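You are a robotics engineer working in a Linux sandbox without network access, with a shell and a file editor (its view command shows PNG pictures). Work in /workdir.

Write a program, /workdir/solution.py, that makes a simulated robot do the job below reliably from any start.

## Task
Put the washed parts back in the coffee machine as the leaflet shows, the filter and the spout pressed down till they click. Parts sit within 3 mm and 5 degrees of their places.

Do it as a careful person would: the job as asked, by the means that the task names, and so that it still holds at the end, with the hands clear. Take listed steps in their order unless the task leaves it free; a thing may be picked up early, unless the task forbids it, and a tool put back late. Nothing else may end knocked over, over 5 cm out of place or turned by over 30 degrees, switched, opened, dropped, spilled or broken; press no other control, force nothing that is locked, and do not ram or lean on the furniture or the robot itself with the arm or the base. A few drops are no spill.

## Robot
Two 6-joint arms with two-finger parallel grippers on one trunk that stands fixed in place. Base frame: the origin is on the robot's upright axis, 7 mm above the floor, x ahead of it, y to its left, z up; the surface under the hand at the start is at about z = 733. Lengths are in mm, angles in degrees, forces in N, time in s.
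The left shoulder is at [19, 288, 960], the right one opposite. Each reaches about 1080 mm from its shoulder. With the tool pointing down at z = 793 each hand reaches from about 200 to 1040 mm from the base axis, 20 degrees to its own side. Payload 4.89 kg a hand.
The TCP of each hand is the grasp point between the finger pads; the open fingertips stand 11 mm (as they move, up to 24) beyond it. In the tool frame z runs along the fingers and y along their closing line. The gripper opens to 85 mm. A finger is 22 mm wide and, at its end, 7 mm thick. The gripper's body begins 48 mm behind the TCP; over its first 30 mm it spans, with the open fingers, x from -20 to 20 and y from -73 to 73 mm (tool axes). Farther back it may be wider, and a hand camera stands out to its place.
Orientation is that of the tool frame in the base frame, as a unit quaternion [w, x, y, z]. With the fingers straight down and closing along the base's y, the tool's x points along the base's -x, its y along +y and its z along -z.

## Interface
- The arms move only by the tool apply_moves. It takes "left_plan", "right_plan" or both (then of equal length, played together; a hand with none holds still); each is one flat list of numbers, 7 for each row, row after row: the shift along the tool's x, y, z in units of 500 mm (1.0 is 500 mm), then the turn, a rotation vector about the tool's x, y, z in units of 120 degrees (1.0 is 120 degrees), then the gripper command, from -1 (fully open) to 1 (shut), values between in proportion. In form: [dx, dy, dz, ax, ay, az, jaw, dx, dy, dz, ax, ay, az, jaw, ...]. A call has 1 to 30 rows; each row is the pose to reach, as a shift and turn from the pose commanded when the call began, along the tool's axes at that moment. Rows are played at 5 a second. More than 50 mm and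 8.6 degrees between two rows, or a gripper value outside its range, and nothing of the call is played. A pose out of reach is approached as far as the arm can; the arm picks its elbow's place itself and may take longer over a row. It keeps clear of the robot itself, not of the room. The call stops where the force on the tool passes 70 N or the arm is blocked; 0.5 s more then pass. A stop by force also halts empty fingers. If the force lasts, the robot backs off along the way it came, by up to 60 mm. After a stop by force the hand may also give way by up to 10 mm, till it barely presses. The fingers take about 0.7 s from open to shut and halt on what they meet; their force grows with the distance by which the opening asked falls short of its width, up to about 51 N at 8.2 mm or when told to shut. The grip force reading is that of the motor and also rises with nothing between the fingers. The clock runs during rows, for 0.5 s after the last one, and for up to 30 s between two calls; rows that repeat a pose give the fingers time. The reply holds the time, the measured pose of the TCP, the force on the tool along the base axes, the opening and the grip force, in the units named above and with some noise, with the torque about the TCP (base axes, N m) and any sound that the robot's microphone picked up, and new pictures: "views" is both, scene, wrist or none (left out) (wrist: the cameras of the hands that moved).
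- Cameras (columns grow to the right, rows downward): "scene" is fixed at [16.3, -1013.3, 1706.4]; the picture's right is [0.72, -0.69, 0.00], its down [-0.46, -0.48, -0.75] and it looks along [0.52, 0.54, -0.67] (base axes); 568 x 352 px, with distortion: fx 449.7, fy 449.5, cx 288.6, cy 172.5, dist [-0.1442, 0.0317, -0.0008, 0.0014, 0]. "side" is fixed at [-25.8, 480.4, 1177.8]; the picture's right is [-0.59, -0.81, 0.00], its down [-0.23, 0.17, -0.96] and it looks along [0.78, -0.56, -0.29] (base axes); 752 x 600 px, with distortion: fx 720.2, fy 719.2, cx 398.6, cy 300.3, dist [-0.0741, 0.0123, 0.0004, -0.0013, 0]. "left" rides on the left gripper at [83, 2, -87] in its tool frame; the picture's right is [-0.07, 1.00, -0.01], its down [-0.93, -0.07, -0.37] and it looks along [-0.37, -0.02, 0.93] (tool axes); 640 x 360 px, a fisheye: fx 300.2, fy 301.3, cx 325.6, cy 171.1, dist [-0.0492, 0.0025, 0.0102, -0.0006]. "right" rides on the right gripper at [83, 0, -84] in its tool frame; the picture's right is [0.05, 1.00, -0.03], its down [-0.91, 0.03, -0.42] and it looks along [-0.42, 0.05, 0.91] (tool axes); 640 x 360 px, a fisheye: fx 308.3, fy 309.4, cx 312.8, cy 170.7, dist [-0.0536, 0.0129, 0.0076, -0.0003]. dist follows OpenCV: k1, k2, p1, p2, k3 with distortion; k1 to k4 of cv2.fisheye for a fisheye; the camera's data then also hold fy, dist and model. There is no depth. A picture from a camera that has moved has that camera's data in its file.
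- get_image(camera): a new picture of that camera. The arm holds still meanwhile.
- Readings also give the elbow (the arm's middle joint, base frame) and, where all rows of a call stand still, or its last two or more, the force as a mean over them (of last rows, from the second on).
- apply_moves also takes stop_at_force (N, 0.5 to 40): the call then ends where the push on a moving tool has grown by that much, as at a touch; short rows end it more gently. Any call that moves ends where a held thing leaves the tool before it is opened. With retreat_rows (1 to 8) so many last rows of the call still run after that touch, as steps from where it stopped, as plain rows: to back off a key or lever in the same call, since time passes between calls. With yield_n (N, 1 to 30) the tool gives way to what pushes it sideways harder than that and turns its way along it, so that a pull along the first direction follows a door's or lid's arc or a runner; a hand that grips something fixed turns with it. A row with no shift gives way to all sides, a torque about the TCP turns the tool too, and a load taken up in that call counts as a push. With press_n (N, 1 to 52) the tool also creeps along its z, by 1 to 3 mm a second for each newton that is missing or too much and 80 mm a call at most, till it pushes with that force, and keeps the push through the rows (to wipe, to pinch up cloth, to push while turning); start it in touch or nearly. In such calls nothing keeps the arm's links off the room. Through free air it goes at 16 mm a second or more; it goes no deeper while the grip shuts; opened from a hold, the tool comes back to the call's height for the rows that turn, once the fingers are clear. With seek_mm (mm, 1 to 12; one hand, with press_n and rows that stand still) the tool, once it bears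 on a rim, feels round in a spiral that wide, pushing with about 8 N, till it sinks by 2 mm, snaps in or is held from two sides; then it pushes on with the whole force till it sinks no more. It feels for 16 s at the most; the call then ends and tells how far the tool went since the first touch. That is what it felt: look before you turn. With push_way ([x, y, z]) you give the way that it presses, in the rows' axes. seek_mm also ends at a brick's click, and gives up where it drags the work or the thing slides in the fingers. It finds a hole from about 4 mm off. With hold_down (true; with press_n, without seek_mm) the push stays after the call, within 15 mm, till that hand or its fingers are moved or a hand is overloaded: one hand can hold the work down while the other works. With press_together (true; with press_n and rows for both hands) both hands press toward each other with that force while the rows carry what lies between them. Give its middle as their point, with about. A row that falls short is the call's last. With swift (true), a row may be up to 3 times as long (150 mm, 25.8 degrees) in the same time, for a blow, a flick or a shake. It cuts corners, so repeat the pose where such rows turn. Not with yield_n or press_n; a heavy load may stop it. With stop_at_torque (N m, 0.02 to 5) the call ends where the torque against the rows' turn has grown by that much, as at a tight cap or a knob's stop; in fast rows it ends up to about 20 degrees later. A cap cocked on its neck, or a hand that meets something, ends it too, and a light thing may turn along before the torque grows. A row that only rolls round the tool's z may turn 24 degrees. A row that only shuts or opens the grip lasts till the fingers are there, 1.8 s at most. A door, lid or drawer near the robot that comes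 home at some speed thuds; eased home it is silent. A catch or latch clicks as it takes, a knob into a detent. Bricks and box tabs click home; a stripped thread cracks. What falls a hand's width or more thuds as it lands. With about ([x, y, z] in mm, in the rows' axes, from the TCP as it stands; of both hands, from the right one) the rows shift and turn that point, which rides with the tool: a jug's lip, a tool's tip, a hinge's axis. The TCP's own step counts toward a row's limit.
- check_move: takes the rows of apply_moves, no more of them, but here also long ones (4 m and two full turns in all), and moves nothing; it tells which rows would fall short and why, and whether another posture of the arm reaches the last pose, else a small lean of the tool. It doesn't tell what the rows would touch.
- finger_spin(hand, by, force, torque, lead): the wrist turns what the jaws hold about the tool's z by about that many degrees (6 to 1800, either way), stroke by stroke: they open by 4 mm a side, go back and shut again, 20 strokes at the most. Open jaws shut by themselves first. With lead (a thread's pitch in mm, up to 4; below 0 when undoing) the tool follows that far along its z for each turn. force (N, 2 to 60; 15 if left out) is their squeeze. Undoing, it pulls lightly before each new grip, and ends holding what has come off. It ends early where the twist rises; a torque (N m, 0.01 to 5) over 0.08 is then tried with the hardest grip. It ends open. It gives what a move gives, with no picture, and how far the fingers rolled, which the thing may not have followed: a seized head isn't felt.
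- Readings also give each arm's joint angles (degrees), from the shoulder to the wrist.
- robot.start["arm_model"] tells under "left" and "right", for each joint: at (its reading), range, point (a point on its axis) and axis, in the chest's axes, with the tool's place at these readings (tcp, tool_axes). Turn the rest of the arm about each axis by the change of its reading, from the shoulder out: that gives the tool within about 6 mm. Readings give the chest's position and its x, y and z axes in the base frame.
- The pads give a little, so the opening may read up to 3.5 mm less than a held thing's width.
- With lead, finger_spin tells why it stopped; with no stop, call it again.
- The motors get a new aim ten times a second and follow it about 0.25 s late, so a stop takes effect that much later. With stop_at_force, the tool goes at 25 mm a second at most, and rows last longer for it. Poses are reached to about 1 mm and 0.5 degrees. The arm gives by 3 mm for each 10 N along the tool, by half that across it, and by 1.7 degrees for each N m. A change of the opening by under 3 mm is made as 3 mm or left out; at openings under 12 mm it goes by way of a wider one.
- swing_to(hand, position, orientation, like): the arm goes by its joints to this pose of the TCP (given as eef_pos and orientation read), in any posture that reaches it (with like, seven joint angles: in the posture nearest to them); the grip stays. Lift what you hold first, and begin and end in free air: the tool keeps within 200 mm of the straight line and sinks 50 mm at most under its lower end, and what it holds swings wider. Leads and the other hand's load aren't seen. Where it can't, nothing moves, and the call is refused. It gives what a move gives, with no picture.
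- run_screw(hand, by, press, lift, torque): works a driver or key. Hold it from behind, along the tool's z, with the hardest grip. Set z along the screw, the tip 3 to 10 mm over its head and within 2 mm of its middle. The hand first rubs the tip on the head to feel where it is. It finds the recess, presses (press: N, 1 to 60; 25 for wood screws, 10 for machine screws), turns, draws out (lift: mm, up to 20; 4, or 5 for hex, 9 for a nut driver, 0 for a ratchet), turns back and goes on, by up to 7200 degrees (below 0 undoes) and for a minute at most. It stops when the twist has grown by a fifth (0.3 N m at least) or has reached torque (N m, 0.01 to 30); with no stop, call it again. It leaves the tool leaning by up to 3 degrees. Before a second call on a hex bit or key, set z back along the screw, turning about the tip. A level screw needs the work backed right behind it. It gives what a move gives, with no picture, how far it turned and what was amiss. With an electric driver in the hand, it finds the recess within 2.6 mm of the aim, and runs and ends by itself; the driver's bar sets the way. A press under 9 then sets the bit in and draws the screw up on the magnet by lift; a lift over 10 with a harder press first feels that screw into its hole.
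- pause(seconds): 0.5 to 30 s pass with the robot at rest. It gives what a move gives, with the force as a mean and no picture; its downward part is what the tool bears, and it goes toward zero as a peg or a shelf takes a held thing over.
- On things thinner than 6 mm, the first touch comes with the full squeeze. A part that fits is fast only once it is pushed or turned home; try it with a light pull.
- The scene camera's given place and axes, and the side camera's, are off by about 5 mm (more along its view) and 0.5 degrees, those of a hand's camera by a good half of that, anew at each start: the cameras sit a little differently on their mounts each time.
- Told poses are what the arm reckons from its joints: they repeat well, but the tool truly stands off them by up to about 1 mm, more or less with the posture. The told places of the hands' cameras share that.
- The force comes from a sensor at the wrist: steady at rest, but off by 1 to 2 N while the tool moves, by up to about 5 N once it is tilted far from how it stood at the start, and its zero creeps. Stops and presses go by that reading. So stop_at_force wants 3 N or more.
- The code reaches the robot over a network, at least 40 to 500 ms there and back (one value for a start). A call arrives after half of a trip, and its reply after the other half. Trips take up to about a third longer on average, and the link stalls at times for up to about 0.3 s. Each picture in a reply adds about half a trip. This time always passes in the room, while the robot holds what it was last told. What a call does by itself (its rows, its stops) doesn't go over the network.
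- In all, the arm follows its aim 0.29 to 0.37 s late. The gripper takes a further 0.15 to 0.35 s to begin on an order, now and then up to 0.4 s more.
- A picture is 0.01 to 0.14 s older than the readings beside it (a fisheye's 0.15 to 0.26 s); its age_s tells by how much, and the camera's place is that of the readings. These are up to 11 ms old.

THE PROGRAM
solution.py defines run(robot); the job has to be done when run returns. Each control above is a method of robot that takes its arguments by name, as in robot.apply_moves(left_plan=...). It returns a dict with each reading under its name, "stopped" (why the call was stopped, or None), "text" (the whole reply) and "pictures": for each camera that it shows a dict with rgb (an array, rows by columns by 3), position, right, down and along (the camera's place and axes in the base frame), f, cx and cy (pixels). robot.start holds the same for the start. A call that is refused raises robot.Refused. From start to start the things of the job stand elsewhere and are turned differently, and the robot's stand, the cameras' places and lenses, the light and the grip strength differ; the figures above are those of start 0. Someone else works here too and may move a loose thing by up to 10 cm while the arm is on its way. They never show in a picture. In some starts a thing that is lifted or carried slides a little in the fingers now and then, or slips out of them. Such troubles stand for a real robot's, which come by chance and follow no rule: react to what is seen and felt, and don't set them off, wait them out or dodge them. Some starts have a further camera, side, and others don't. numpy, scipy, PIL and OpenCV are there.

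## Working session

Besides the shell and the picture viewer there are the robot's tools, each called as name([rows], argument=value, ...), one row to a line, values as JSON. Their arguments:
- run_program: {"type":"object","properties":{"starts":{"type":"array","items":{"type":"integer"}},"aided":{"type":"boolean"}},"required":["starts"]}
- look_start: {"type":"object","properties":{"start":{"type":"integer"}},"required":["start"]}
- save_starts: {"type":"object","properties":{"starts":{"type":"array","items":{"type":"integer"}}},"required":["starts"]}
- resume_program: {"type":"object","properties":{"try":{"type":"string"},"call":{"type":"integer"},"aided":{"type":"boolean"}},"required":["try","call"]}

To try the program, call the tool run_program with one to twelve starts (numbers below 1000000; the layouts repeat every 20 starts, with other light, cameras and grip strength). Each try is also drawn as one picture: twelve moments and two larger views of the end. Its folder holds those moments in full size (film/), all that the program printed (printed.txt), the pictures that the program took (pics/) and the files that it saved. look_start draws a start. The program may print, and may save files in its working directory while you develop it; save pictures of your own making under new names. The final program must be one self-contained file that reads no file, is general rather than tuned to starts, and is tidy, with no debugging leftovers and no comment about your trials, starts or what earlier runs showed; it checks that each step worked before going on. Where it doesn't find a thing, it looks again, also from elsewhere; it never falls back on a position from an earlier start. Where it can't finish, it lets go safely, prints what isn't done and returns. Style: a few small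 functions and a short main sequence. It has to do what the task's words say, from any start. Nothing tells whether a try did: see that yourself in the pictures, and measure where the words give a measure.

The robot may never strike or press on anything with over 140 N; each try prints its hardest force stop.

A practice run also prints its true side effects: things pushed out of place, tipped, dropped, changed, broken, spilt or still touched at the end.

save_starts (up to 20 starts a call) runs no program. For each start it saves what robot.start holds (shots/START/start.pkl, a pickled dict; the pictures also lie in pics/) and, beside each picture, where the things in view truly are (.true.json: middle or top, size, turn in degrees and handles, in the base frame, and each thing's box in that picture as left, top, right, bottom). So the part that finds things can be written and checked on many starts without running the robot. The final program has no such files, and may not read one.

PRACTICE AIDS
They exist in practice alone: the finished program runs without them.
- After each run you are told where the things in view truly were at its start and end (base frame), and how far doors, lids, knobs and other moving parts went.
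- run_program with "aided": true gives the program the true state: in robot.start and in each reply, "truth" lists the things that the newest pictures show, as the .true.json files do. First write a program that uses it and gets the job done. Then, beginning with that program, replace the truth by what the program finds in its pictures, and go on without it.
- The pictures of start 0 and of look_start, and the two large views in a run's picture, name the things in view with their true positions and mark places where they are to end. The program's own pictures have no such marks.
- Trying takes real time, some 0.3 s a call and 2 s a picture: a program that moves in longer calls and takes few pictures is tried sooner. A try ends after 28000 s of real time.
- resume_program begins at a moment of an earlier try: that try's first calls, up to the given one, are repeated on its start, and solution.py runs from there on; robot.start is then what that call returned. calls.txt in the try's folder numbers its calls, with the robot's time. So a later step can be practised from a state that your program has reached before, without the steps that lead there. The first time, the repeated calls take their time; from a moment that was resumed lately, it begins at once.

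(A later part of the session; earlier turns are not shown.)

```bash
cd /workdir; wc -l src/*.py; cat build.sh; tail -60 /tmp/dry/start122/log.txt | cut -c1-220
```

```text
  175 src/a_geometry.py
   88 src/b_parts.py
   85 src/c_kinematics.py
  275 src/d_vision.py
  336 src/e_planning.py
  164 src/f_robot.py
  156 src/g_finding.py
  166 src/h_handling.py
   52 src/i_main.py
 1497 total
#!/bin/bash
cd /workdir; cat src/*.py > solution.py
if [ "$1" != final ]; then cat dev/hooks.py >> solution.py; fi
if [ -n "$2" ]; then cat $2 >> solution.py; fi
python3 -m py_compile solution.py
no clear way
no clear way
no clear way
no clear way
no clear way
no clear way
no clear way
no clear way
no clear way
no clear way
no clear way
no clear way
GIVEN UP the filter could not be put in
#101 t217 tank_lid right w58 tilt 10>10 seat
DROP #112 tank_lid h 106.0 of 160.0
the tank_lid is not where it was
  rec #155 [212.  94.   0.] C 20.0
 search #112 tank_lid [ 959.  -193.   742.2] up [0. 0. 1.] 
#155 t322 tank_lid right w58 tilt 10>10 seat
 #166 slid 0.0 M [0. 0.]  in  [-0. -0. -4.]
 sits [0. 0.] 0.70 
#175 t355 jug left w70 tilt 10>10 seat
 #188 slid 0.0 M [0. 0.]  in  [-0. -0. -4.]
 sits [0. 0.] 0.70 
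#198 t400 whisk left w12 tilt 10>10 seat
DROP #208 whisk h 50.0 of 130.0
the whisk is not where it was
  rec #251 [-228. -121.   -0.] C 20.0
 search #208 whisk [704.  225.  767.9] up [0. 0. 1.] 
#251 t499 whisk left w12 tilt 10>10 seat
 #262 slid -0.0 M [0. 0.]  in  [ 0.  0. -4.]
 sits [0. 0.] 0.70 
#271 t538 frother_lid left w22 tilt 10>10 seat
DROP #281 frother_lid h 70.0 of 130.0
the frother_lid is not where it was
  rec #323 [-319.  139.    0.] C 20.0
 search #281 frother_lid [954.  340.  749.9] up [0. 0. 1.] 
#323 t638 frother_lid left w22 tilt 10>10 seat
 #334 slid -0.0 M [0. 0.]  in  [-0. -0. -4.]
 sits [0. 0.] 0.70 
#344 t678 holder left w22 tilt 30>30 seat
DROP #356 holder h 75.0 of 190.0
the holder is not where it was
  rec #399 [-343. -135.   -0.] C 20.0
 search #356 holder [679.  338.  760.9] up [0. 0. 1.] 
#399 t788 holder left w6 tilt 40>40 seat
 #411 slid 0.0 M [0. 0.]  in  [-0.  0. -4.]
 sits [0. 0.] 0.70 
  ends [70. 70.]
#427 t851 spout right w36 tilt 10>10 seat
DROP #438 spout h 60.0 of 190.0
the spout is not where it was
  rec #482 [360.  78.  -0.] C 20.0
 search #438 spout [ 958.  -342.   755.9] up [0. 0. 1.] 
  ends [70. 70.]
#488 t970 spout right w36 tilt 0>0 seat
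 #499 slid -0.0 M [0. 0.]  in  [ 0.  0. -4.]
 sits [0. 0.] 0.70 
 [#516 heard: snap]
calls 519 sim 1045.8000000000027 real 70 in calls 0
```

```bash
cd /workdir; cat src/a_geometry.py src/b_parts.py src/c_kinematics.py
```

```text
"""Reassemble the coffee machine: find each part by its edges, plan a grasp, seat it by feel, check it by eye.

Lengths are in mm and angles in degrees; a pose is a 4 x 4 matrix, and most functions take stacks of them.
"""
from collections import Counter
from dataclasses import dataclass, replace
from functools import lru_cache, reduce
from itertools import groupby, islice, product, starmap
from operator import itemgetter
from typing import NamedTuple

import cv2
import numpy as np
from numpy.lib.stride_tricks import sliding_window_view
from numpy.linalg import inv, norm
from scipy import ndimage, sparse
from scipy.sparse.csgraph import dijkstra
from scipy.spatial import ConvexHull, KDTree
from scipy.spatial.transform import Rotation

X, Y, Z = np.eye(3)
SIDE = {'left': 1, 'right': -1}
OTHER = {'left': 'right', 'right': 'left'}


class Trouble(Exception):
    """A step did not work as planned."""


class Lost(Trouble):
    """A part is no longer where it was."""

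    def __init__(self, name, last_pose):
        super().__init__(f'the {name} is not where it was')
        self.last_pose = last_pose


# ---------------------------------------------------------------- geometry

def turn(axis, degrees):
    vectors = np.radians(degrees)[..., None] * np.asarray(axis, float)
    pose = np.tile(np.eye(4), vectors.shape[:-1] + (1, 1))
    pose[..., :3, :3] = Rotation.from_rotvec(vectors.reshape(-1, 3)).as_matrix().reshape(vectors.shape + (3,))
    return pose


def shift(vector):
    pose = np.tile(np.eye(4), np.shape(vector)[:-1] + (1, 1))
    pose[..., :3, 3] = vector
    return pose


def twist(x):
    """The pose given by three shifts and a rotation vector."""
    return shift(x[..., :3]) @ turn(x[..., 3:], 1)


def untwist(pose):
    return np.r_[pose[:3, 3], Rotation.from_matrix(pose[:3, :3]).as_rotvec(degrees=True)]


def carry(pose, points):
    return points @ np.swapaxes(pose[..., :3, :3], -1, -2) + pose[..., None, :3, 3]


def unit(vector):
    return vector / (norm(vector, axis=-1, keepdims=True) + 1e-12)


def aligned(a, b):
    """The least turn that takes direction a to b."""
    return turn(unit(np.cross(a, b) + 1e-6 * Y), np.degrees(np.arccos(np.clip(a @ b, -1, 1))))


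AIR, DARK, LIGHT, COLOUR, GLASS = range(5)


def box(x, y, z, tone):
    """A block; a single number stands for that much to either side."""
    ends = np.array([(-v, v) if np.isscalar(v) else v for v in (x, y, z)], float)
    return False, ends.mean(1), np.ptp(ends, axis=1) / 2, tone


def disc(radius, z, tone, x=0, y=0):
    """An upright cylinder."""
    return True, *box((x - radius, x + radius), (y - radius, y + radius), z, tone)[1:]


def spaced(half):
    count = int(half / 1.5)
    return ((np.arange(count) + .5) / max(count, 1) * 2 - 1)[:, None] * half


def corner_distance(*outside):
    """The signed distance from a body, given those from its faces, which stand at right angles."""
    return np.sqrt(sum(np.maximum(v, 0) ** 2 for v in outside)) + np.minimum(np.maximum.reduce(outside), 0)


class Shape:
    """Blocks and cylinders, each laid over those before it; those of AIR are hollows. fillets are the radii of
    the outer edges: the upright, the upper and the lower ones."""

    def __init__(self, *pieces, fillets=(0, 0, 0)):
        self.pieces = pieces
        self.round, self.middle, self.half, self.tone = map(np.array, zip(*pieces))
        self.low, self.high = (self.middle - self.half).min(0), (self.middle + self.half).max(0)
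        self.centre, self.radius = (self.low + self.high) / 2, norm(self.high - self.low) / 2
        lines = []
        for is_round, middle, half, _ in pieces:
            if is_round:
                ring = turn(Z, spaced(np.pi * half[0])[:, 0] * 57.3 / half[0])
                lines += [(middle + (ring[:, :3, 0] + end * Z) * half, ring[:, :3, 1]) for end in (-1, 1)]
            else:
                lines += [(middle + np.roll([0, i, j], a) * half + spaced(half[a]) * np.eye(3)[a], np.eye(3)[a])
                          for a, i, j in product(range(3), (-1, 1), (-1, 1))]
        points, along = np.hstack([np.broadcast_arrays(*line) for line in lines])
        across = np.where(abs(along[:, 2:]) > .5, X, Z)
        quarters = np.array([(i * across, j * np.cross(along, across)) for i, j in ((1, 1), (1, -1), (-1, -1), (-1, 1))])
        a, b, c, d = tones = np.array([self.tone_at(points + .05 * way) for way in quarters.sum(1)])
        crease, solid = ~((a == b) & (c == d) | (a == d) & (b == c)), tones != AIR
        self.points, self.along = points[crease], along[crease]
        self.faces = -np.einsum('qn,qknd->knd', solid * (solid.sum(0) == 1), quarters)[:, crease]
        self.fillets = np.take(fillets, self.faces[..., 2:].sum(0).round().astype(int))
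        headroom = np.outer((self.tone == AIR) & (self.tone_at(self.middle + (self.half + .1) * Z) == AIR), 40 * Z)
        self.pieces = list(zip(self.round, self.middle + headroom, self.half + headroom, self.tone))

    def piece_distances(self, points):
        for is_round, middle, half, tone in self.pieces:
            x, y, z = (abs(points[..., i] - middle[i]) for i in range(3))
            out = (np.hypot(x, y) - half[0], z - half[2]) if is_round else (x - half[0], y - half[1], z - half[2])
            yield corner_distance(*out), tone

    def tone_at(self, points):
        tones = np.zeros(len(points), int)
        for distance, tone in self.piece_distances(points):
            tones[distance < 0] = tone
        return tones

    def distance(self, points):
        result = np.inf
        for distance, tone in self.piece_distances(points):
            result = np.minimum(result, distance) if tone else corner_distance(result, -distance)
        return result

    def cast(self, eye, rays):
        """Where each ray first meets something opaque, in ray lengths, and the tone there."""
        start, step = (eye - self.middle) / self.half, rays[:, None] / self.half + 1e-12
        near, far = -start / step - abs(1 / step), -start / step + abs(1 / step)
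        square = (step[..., :2] ** 2).sum(-1)
        closest = -(step * start)[..., :2].sum(-1) / square
        chord = np.sqrt(np.maximum(closest ** 2 - ((start[:, :2] ** 2).sum(-1) - 1) / square, 0))
        enter = np.where(self.round, np.maximum(closest - chord, near[..., 2]), near.max(-1))
        leave = np.where(self.round, np.minimum(closest + chord, far[..., 2]), far.min(-1))
        depth = np.where(self.tone == AIR, leave, enter) + 1e-6
        tones = np.zeros(depth.shape, int)
        for k, tone in enumerate(self.tone):
            tones[(depth > enter[:, k, None]) & (depth < leave[:, k, None]) & (depth > 0)] = tone % GLASS
        depth[tones == AIR] = np.inf
        return depth.min(1), tones[np.arange(len(rays)), depth.argmin(1)]

    def edges(self, eye):
        """Points on the creases and outlines that show from eye, and their directions."""
        facing = abs((self.faces * (eye - self.points)).sum(-1, keepdims=True))
        lines = [(self.points, self.along, self.fillets * (unit((facing[::-1] * self.faces).sum(0)) - self.faces.sum(0)))]
        for is_round, middle, half, tone in self.pieces:
            toward = (eye - middle) * [1, 1, 0]
            if is_round and tone and norm(toward) > half[0]:
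                angle = np.degrees(np.arccos(half[0] / norm(toward)))
                lines += [(middle + carry(turn(Z, a), unit(toward) * half) + spaced(half[2]) * Z, Z, 0)
                          for a in (-angle, angle)]
        points, along, rounding = np.hstack([np.broadcast_arrays(*line) for line in lines])
        shown = (1 - self.cast(eye, points - eye)[0]) * norm(points - eye, axis=1) < .7
        return (points + rounding)[shown], along[shown]


# ---------------------------------------------------------------- the machine and its parts

COUNTER = 740  # its rough height
MACHINE_TOP = np.array([28, 52, 162])  # a bare spot, away from the buttons
SPOUT_FEET = box(10, (24.2, 40), (0, 20), DARK), disc(7, (0, 20), DARK, 0, -36.7)  # its plug and its nozzle
SHAPES = dict(
    machine=Shape(
        box((-145.8, 130.8), (0, 134.8), (.5, 21.4), DARK), box(45, (0, 134.8), (21.4, 162), COLOUR),
        box(36, (-113.4, 0), (.5, 11), DARK), box(30.3, (-108.4, -24.2), (6, 11), AIR),
        box((64.6, 124), (8.1, 127.7), (10, 21.4), AIR), disc(8, (9, 10), LIGHT, 94.2, 68),
        box(28.4, (0, 80.5), (21.4, 93), AIR), box(18.7, (0, 39.9), (140.5, 162), AIR),
        box(10.3, (11.5, 28.3), (120, 140.5), AIR), box(19.5, (65.5, 104.5), (132, 162), AIR),
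        disc(39.6, (21.4, 29.7), LIGHT, -103, 68), disc(35.6, (21.4, 29.7), AIR, -103, 68),
        disc(11, (20.4, 21.4), LIGHT, -103, 68), box(35, (110.4, 130.3), (161, 162), DARK)),
    leaflet=Shape(box(210, (0, 2), (0, 303.5), LIGHT)),
    bin=Shape(box(27.5, 40, (0, 68), DARK), box(25, 37.7, (3, 68), AIR), box(5.1, (-61, -40), (29, 65), DARK),
              fillets=(4, 1.5, 3)),
    tray=Shape(box(29, 41, (0, 22), DARK), box(26.2, 38.4, (2.5, 22), AIR), fillets=(5, 1.5, 2.5)),
    grid=Shape(box(25.2, 37.2, (0, 6), DARK), box(29, 41, (6, 15), LIGHT),
               *(box(20, (y - 1.5, y + 1.5), (14, 15), DARK) for y in np.linspace(-30, 30, 9))),
    tank=Shape(box(29, 59, (0, 125), GLASS), box(26.4, 56.4, (4, 125), AIR), disc(6.8, (4, 15.5), DARK),
               fillets=(5, 1.5, 2)),
    filter=Shape(disc(17, (0, 49.5), LIGHT), disc(12, (49.5, 54.5), COLOUR), disc(6.4, (54.5, 108), COLOUR),
                 disc(7.2, (0, 14), AIR), fillets=(0, 1.5, 0)),
    tank_lid=Shape(box(25.3, 55.3, (0, 6), DARK), box(29, 59, (6, 14.6), DARK), fillets=(3, 3.5, 3)),
    jug=Shape(disc(35, (0, 80), LIGHT), disc(32, (4, 80), AIR), box((-68, -35), 6.8, (60, 72.5), DARK),
              box((-68, -55.6), 6.8, (24, 60), DARK), fillets=(2, 0, 2)),
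    whisk=Shape(disc(16, (2.2, 6.7), LIGHT), disc(11, (0, 8.3), DARK), disc(6, (8.3, 66), DARK), fillets=(0, 1.5, 0)),
    frother_lid=Shape(disc(31, (0, 5.7), DARK), disc(36, (5.7, 10), DARK), disc(11, (10, 30), LIGHT),
                      fillets=(0, 2, 1)),
    holder=Shape(box(19, 19, (0, 30), LIGHT), box(16.6, 16.6, (3, 30), AIR), box(11, (13.2, 19), (30, 52), LIGHT),
                 fillets=(2, 0, 2)),
    spout=Shape(box(18, 50.4, (20, 42), LIGHT), box(14.8, 47.2, (41, 42), COLOUR), *SPOUT_FEET, fillets=(3, 3.5, 2.5)))


class Hold(NamedTuple):
    """A point of a part to which the pads reach, the bearing and the slant of their faces, and the width between."""
    x: float
    y: float
    z: float
    bearing: float
    width: int
    slant: float = 0


@dataclass
class Part:
    base: str  # the thing that it sits in
    seat: tuple  # its place, in that thing's frame
    mouth: tuple  # from there to where it just enters its seat
    entry: tuple  # from there to where it is well clear of the machine
    symmetry: int  # how many turns about its upright look alike
    holds: list  # each as in Hold
    button: tuple = None  # where it is pressed till it clicks


def walls(x, y, z):
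    return [(x, 0, z, 90, 3), (-x, 0, z, 90, 3), (0, y, z, 0, 3), (0, -y, z, 0, 3)]


ROUND = 0
PARTS = dict(  # in the leaflet's order
    bin=Part('machine', (0, 39.8, 22), (0, -80, 1.2), (0, -105, 12), 1,
             [(0, -57, 38, 90, 10), (0, 0, 40, 90, 55), (0, 0, 25, 90, 55), *walls(26.3, 38.8, 54),
              (22, 0, 34, 0, 68, 90), (-22, 0, 34, 0, 68, 90)]),
    tray=Part('machine', (0, -66.3, 6), (0, 0, 6), (0, -18, 28), 2,
              [(0, y, z, 90, 58) for y in (0, 25) for z in (10, 16)] + walls(27.6, 39.7, 8)[::2]),
    grid=Part('tray', (0, 0, 16), (0, 0, 6), (0, -18, 28), 2,
              [(0, y, z, 90, 58) for y in (0, 25) for z in (6.5, 12.5)]),
    tank=Part('machine', (94.3, 67.9, 10), (0, 0, 12), (6, 0, 30), 2,
              [(0, y, z, 90, 58) for y, z in ((0, 100), (0, 116), (30, 65), (0, 25))] + walls(27.7, 57.7, 102)[::2]),
    filter=Part('tank', (0, 0, 4), (0, 0, 12), (0, 0, 136), ROUND,
                [(0, 0, 93, 0, 13), (0, 0, 84, 0, 13), (0, 0, 22, 0, 34)], (0, 0, 108)),
    tank_lid=Part('tank', (0, 0, 119), (0, 0, 6), (14, 0, 28), 2,
                  [(0, y, z, 90, 58) for y in (0, 35) for z in (6.5, 12.5)]),
    jug=Part('machine', (-103, 68, 22), (0, 0, 8), (0, 0, 26), 1,
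             [(0, 0, 30, 0, 70), (-54, 0, 50, 0, 14), *((0, 0, 52, bearing, 70) for bearing in range(-60, 61, 20)),
              *((*turn(Z, bearing)[:2, 1] * 33, 60, bearing, 5) for bearing in range(135, 406, 15))]),
    whisk=Part('jug', (0, 0, 4), (0, 0, 12), (0, 0, 90), ROUND,
               [(0, 0, 54, 0, 12), (0, 0, 46, 0, 12), (8, 0, 22, 0, 12), (9, 0, 36, 0, 12)]),
    frother_lid=Part('jug', (0, 0, 74), (0, 0, 6), (0, 0, 26), ROUND, [(0, 0, 12, 0, 22), (0, 0, 13, 0, 72)]),
    holder=Part('machine', (0, 85, 132), (0, 0, 30), (0, 0, 46), 1,
                [(0, 16, 33, 90, 22), (0, 16, 33, 0, 6), (0, 0, 8, 90, 38), (0, 0, 8, 0, 38), (0, 0, 22, 90, 38)]),
    spout=Part('machine', (0, -12.2, 120), (0, 0, 20), (0, 0, 58), 1,
               [(0, y, z, 90, 36) for y in (-30, -7, 30) for z in (21, 38)] + [(x, -3, 31, 0, 22, 90) for x in (-3, 3)],
               (0, 32, 42)))


# ---------------------------------------------------------------- the robot's body

SHOULDER = np.array([60, 420, 960])
UPPER_ARM, FOREARM, WRIST_SIDE, WRIST_AHEAD, HAND_LENGTH = 425, 392, 134, 100, 242
JOINT_RANGE = np.array([(-120, 120), (-60, 108), (7, 155), (-60, 265), (14, 166), (-171, 171)])
POINTING_DOWN = np.diag([-1., 1, -1, 1])


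def mirrored(hand, pose):
    mirror = np.diag([1, SIDE[hand], 1, 1])
    return mirror @ pose @ mirror


def arm_frames(hand, joints):
    """The poses of shoulder, elbow, the wrist's three corners and the tool."""
    q = np.moveaxis(joints, -1, 0)
    frames = [shift(SHOULDER) @ turn(Z, -q[0])]
    for link in (turn(Y, q[1]) @ shift(UPPER_ARM * Z), turn(Y, q[2]) @ shift(FOREARM * Z),
                 turn(Y, -q[3]) @ shift(-WRIST_SIDE * Y), shift(WRIST_AHEAD * X),
                 turn(X, q[4] - 90) @ turn(Z, q[5]) @ shift(-HAND_LENGTH * Z) @ POINTING_DOWN):
        frames.append(frames[-1] @ link)
    return mirrored(hand, np.array(frames))


def joint_angles(hand, tool):
    """The joint angles that reach a tool pose; nan where none do."""
    pose = mirrored(hand, tool @ POINTING_DOWN)
    x, y, z = np.moveaxis(pose[..., :3, 3] + HAND_LENGTH * pose[..., :3, 2] - SHOULDER, -1, 0)
    with np.errstate(invalid='ignore'):
        bearing = np.arctan2(y, x) + np.arcsin(WRIST_SIDE / np.hypot(x, y))
        wrist = turn(Z, -np.degrees(np.nan_to_num(bearing))) @ pose
        pitch = np.arctan2(wrist[..., 0, 2], wrist[..., 2, 2])
        up = z + WRIST_AHEAD * np.sin(pitch)
        out = np.sqrt(x * x + y * y - WRIST_SIDE ** 2) - WRIST_AHEAD * np.cos(pitch)
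        elbow = np.arccos((out ** 2 + up ** 2 - UPPER_ARM ** 2 - FOREARM ** 2) / (2 * UPPER_ARM * FOREARM))
        lift = np.arctan2(out, up) - np.arctan2(FOREARM * np.sin(elbow), UPPER_ARM + FOREARM * np.cos(elbow))
        return np.degrees(np.stack([-bearing, lift, elbow, lift + elbow - pitch, np.arccos(wrist[..., 1, 2]),
                                    np.arctan2(wrist[..., 1, 0], wrist[..., 1, 1])], -1))


def joint_margin(joints):
    return np.nan_to_num(np.minimum(joints - JOINT_RANGE[:, 0], JOINT_RANGE[:, 1] - joints).min(-1), nan=-1)


def fingertip(opening):
    """How far the fingertips stand beyond the TCP."""
    return np.sqrt(57.5 ** 2 - (opening / 2 - 5.7) ** 2) - 33.3


@lru_cache
def finger_shape(opening):
    """What the fingers hide in a picture."""
    half, tip = opening / 2, fingertip(opening)
    blocks = (12.5, -.5, 14, -38, 1.5), (21, -1, 19, -70, -35), (16, 0, 33, -70, -37)
    return Shape(box(22, 75, (-110, -46), DARK), disc(42, (-330, -100), DARK),
                 *(box(x, (side * (half + inner), side * (half + outer)), (tip + back, tip + front), DARK)
                   for side in (-1, 1) for x, inner, outer, back, front in blocks))


@lru_cache
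def hand_balls(opening):
    """Balls (x, y, z, radius) that fill the hand."""
    half, tip = opening / 2, fingertip(opening)
    finger = [(x, half + 3, tip - 3, 3.2) for x in (-8.5, 0, 8.5)]
    finger += [(x, half + 6, tip - z, 6) for x in (-5, 5) for z in (9, 18, 27, 36)]
    finger += [(x, half + 8, tip - 45, 8.5) for x in (-12, 12)] + [(x, half / 2 + 10, -48, 9) for x in (-12, 12)]
    for x in (-4, 4):
        finger += [*np.linspace((x, half + 23, tip - 52, 10), (x, 59 + half / 20, -69 - half / 2, 10), 4)]
    finger += [(0, half + 13, tip - 38, 8), (0, 14, -67, 21), (0, 24, -86, 20), (-44, 8, -96, 18), (-44, 8, -110, 18),
               (16, 16, -118, 20), (-16, 16, -118, 20)]
    body = [(0, 0, -z, 42) for z in range(140, 300, 30)] + [(80, 0, -100, 28), (52, 0, -118, 14)]
    return np.vstack([finger, np.multiply(finger, [1, -1, 1, 1]), body])


def arm_balls(hand, joints, balls):
    """Middles and radii of balls that fill the arm, and of the given ones that ride with the tool."""
    frames = arm_frames(hand, joints)
    corners = frames[..., None, :3, 3]
    middles, radii = [carry(frames[-1], balls[:, :3])], [balls[:, 3]]
    for k, (first, count, radius) in enumerate(((.4, 4, 75), (.15, 8, 48), (.4, 3, 46), (.3, 2, 42))):
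        middles.append(corners[k] + np.linspace(first, 1, count)[:, None] * (corners[k + 1] - corners[k]))
        radii.append(np.full(count, radius))
    return np.concatenate(middles, -2), np.concatenate(radii)
```

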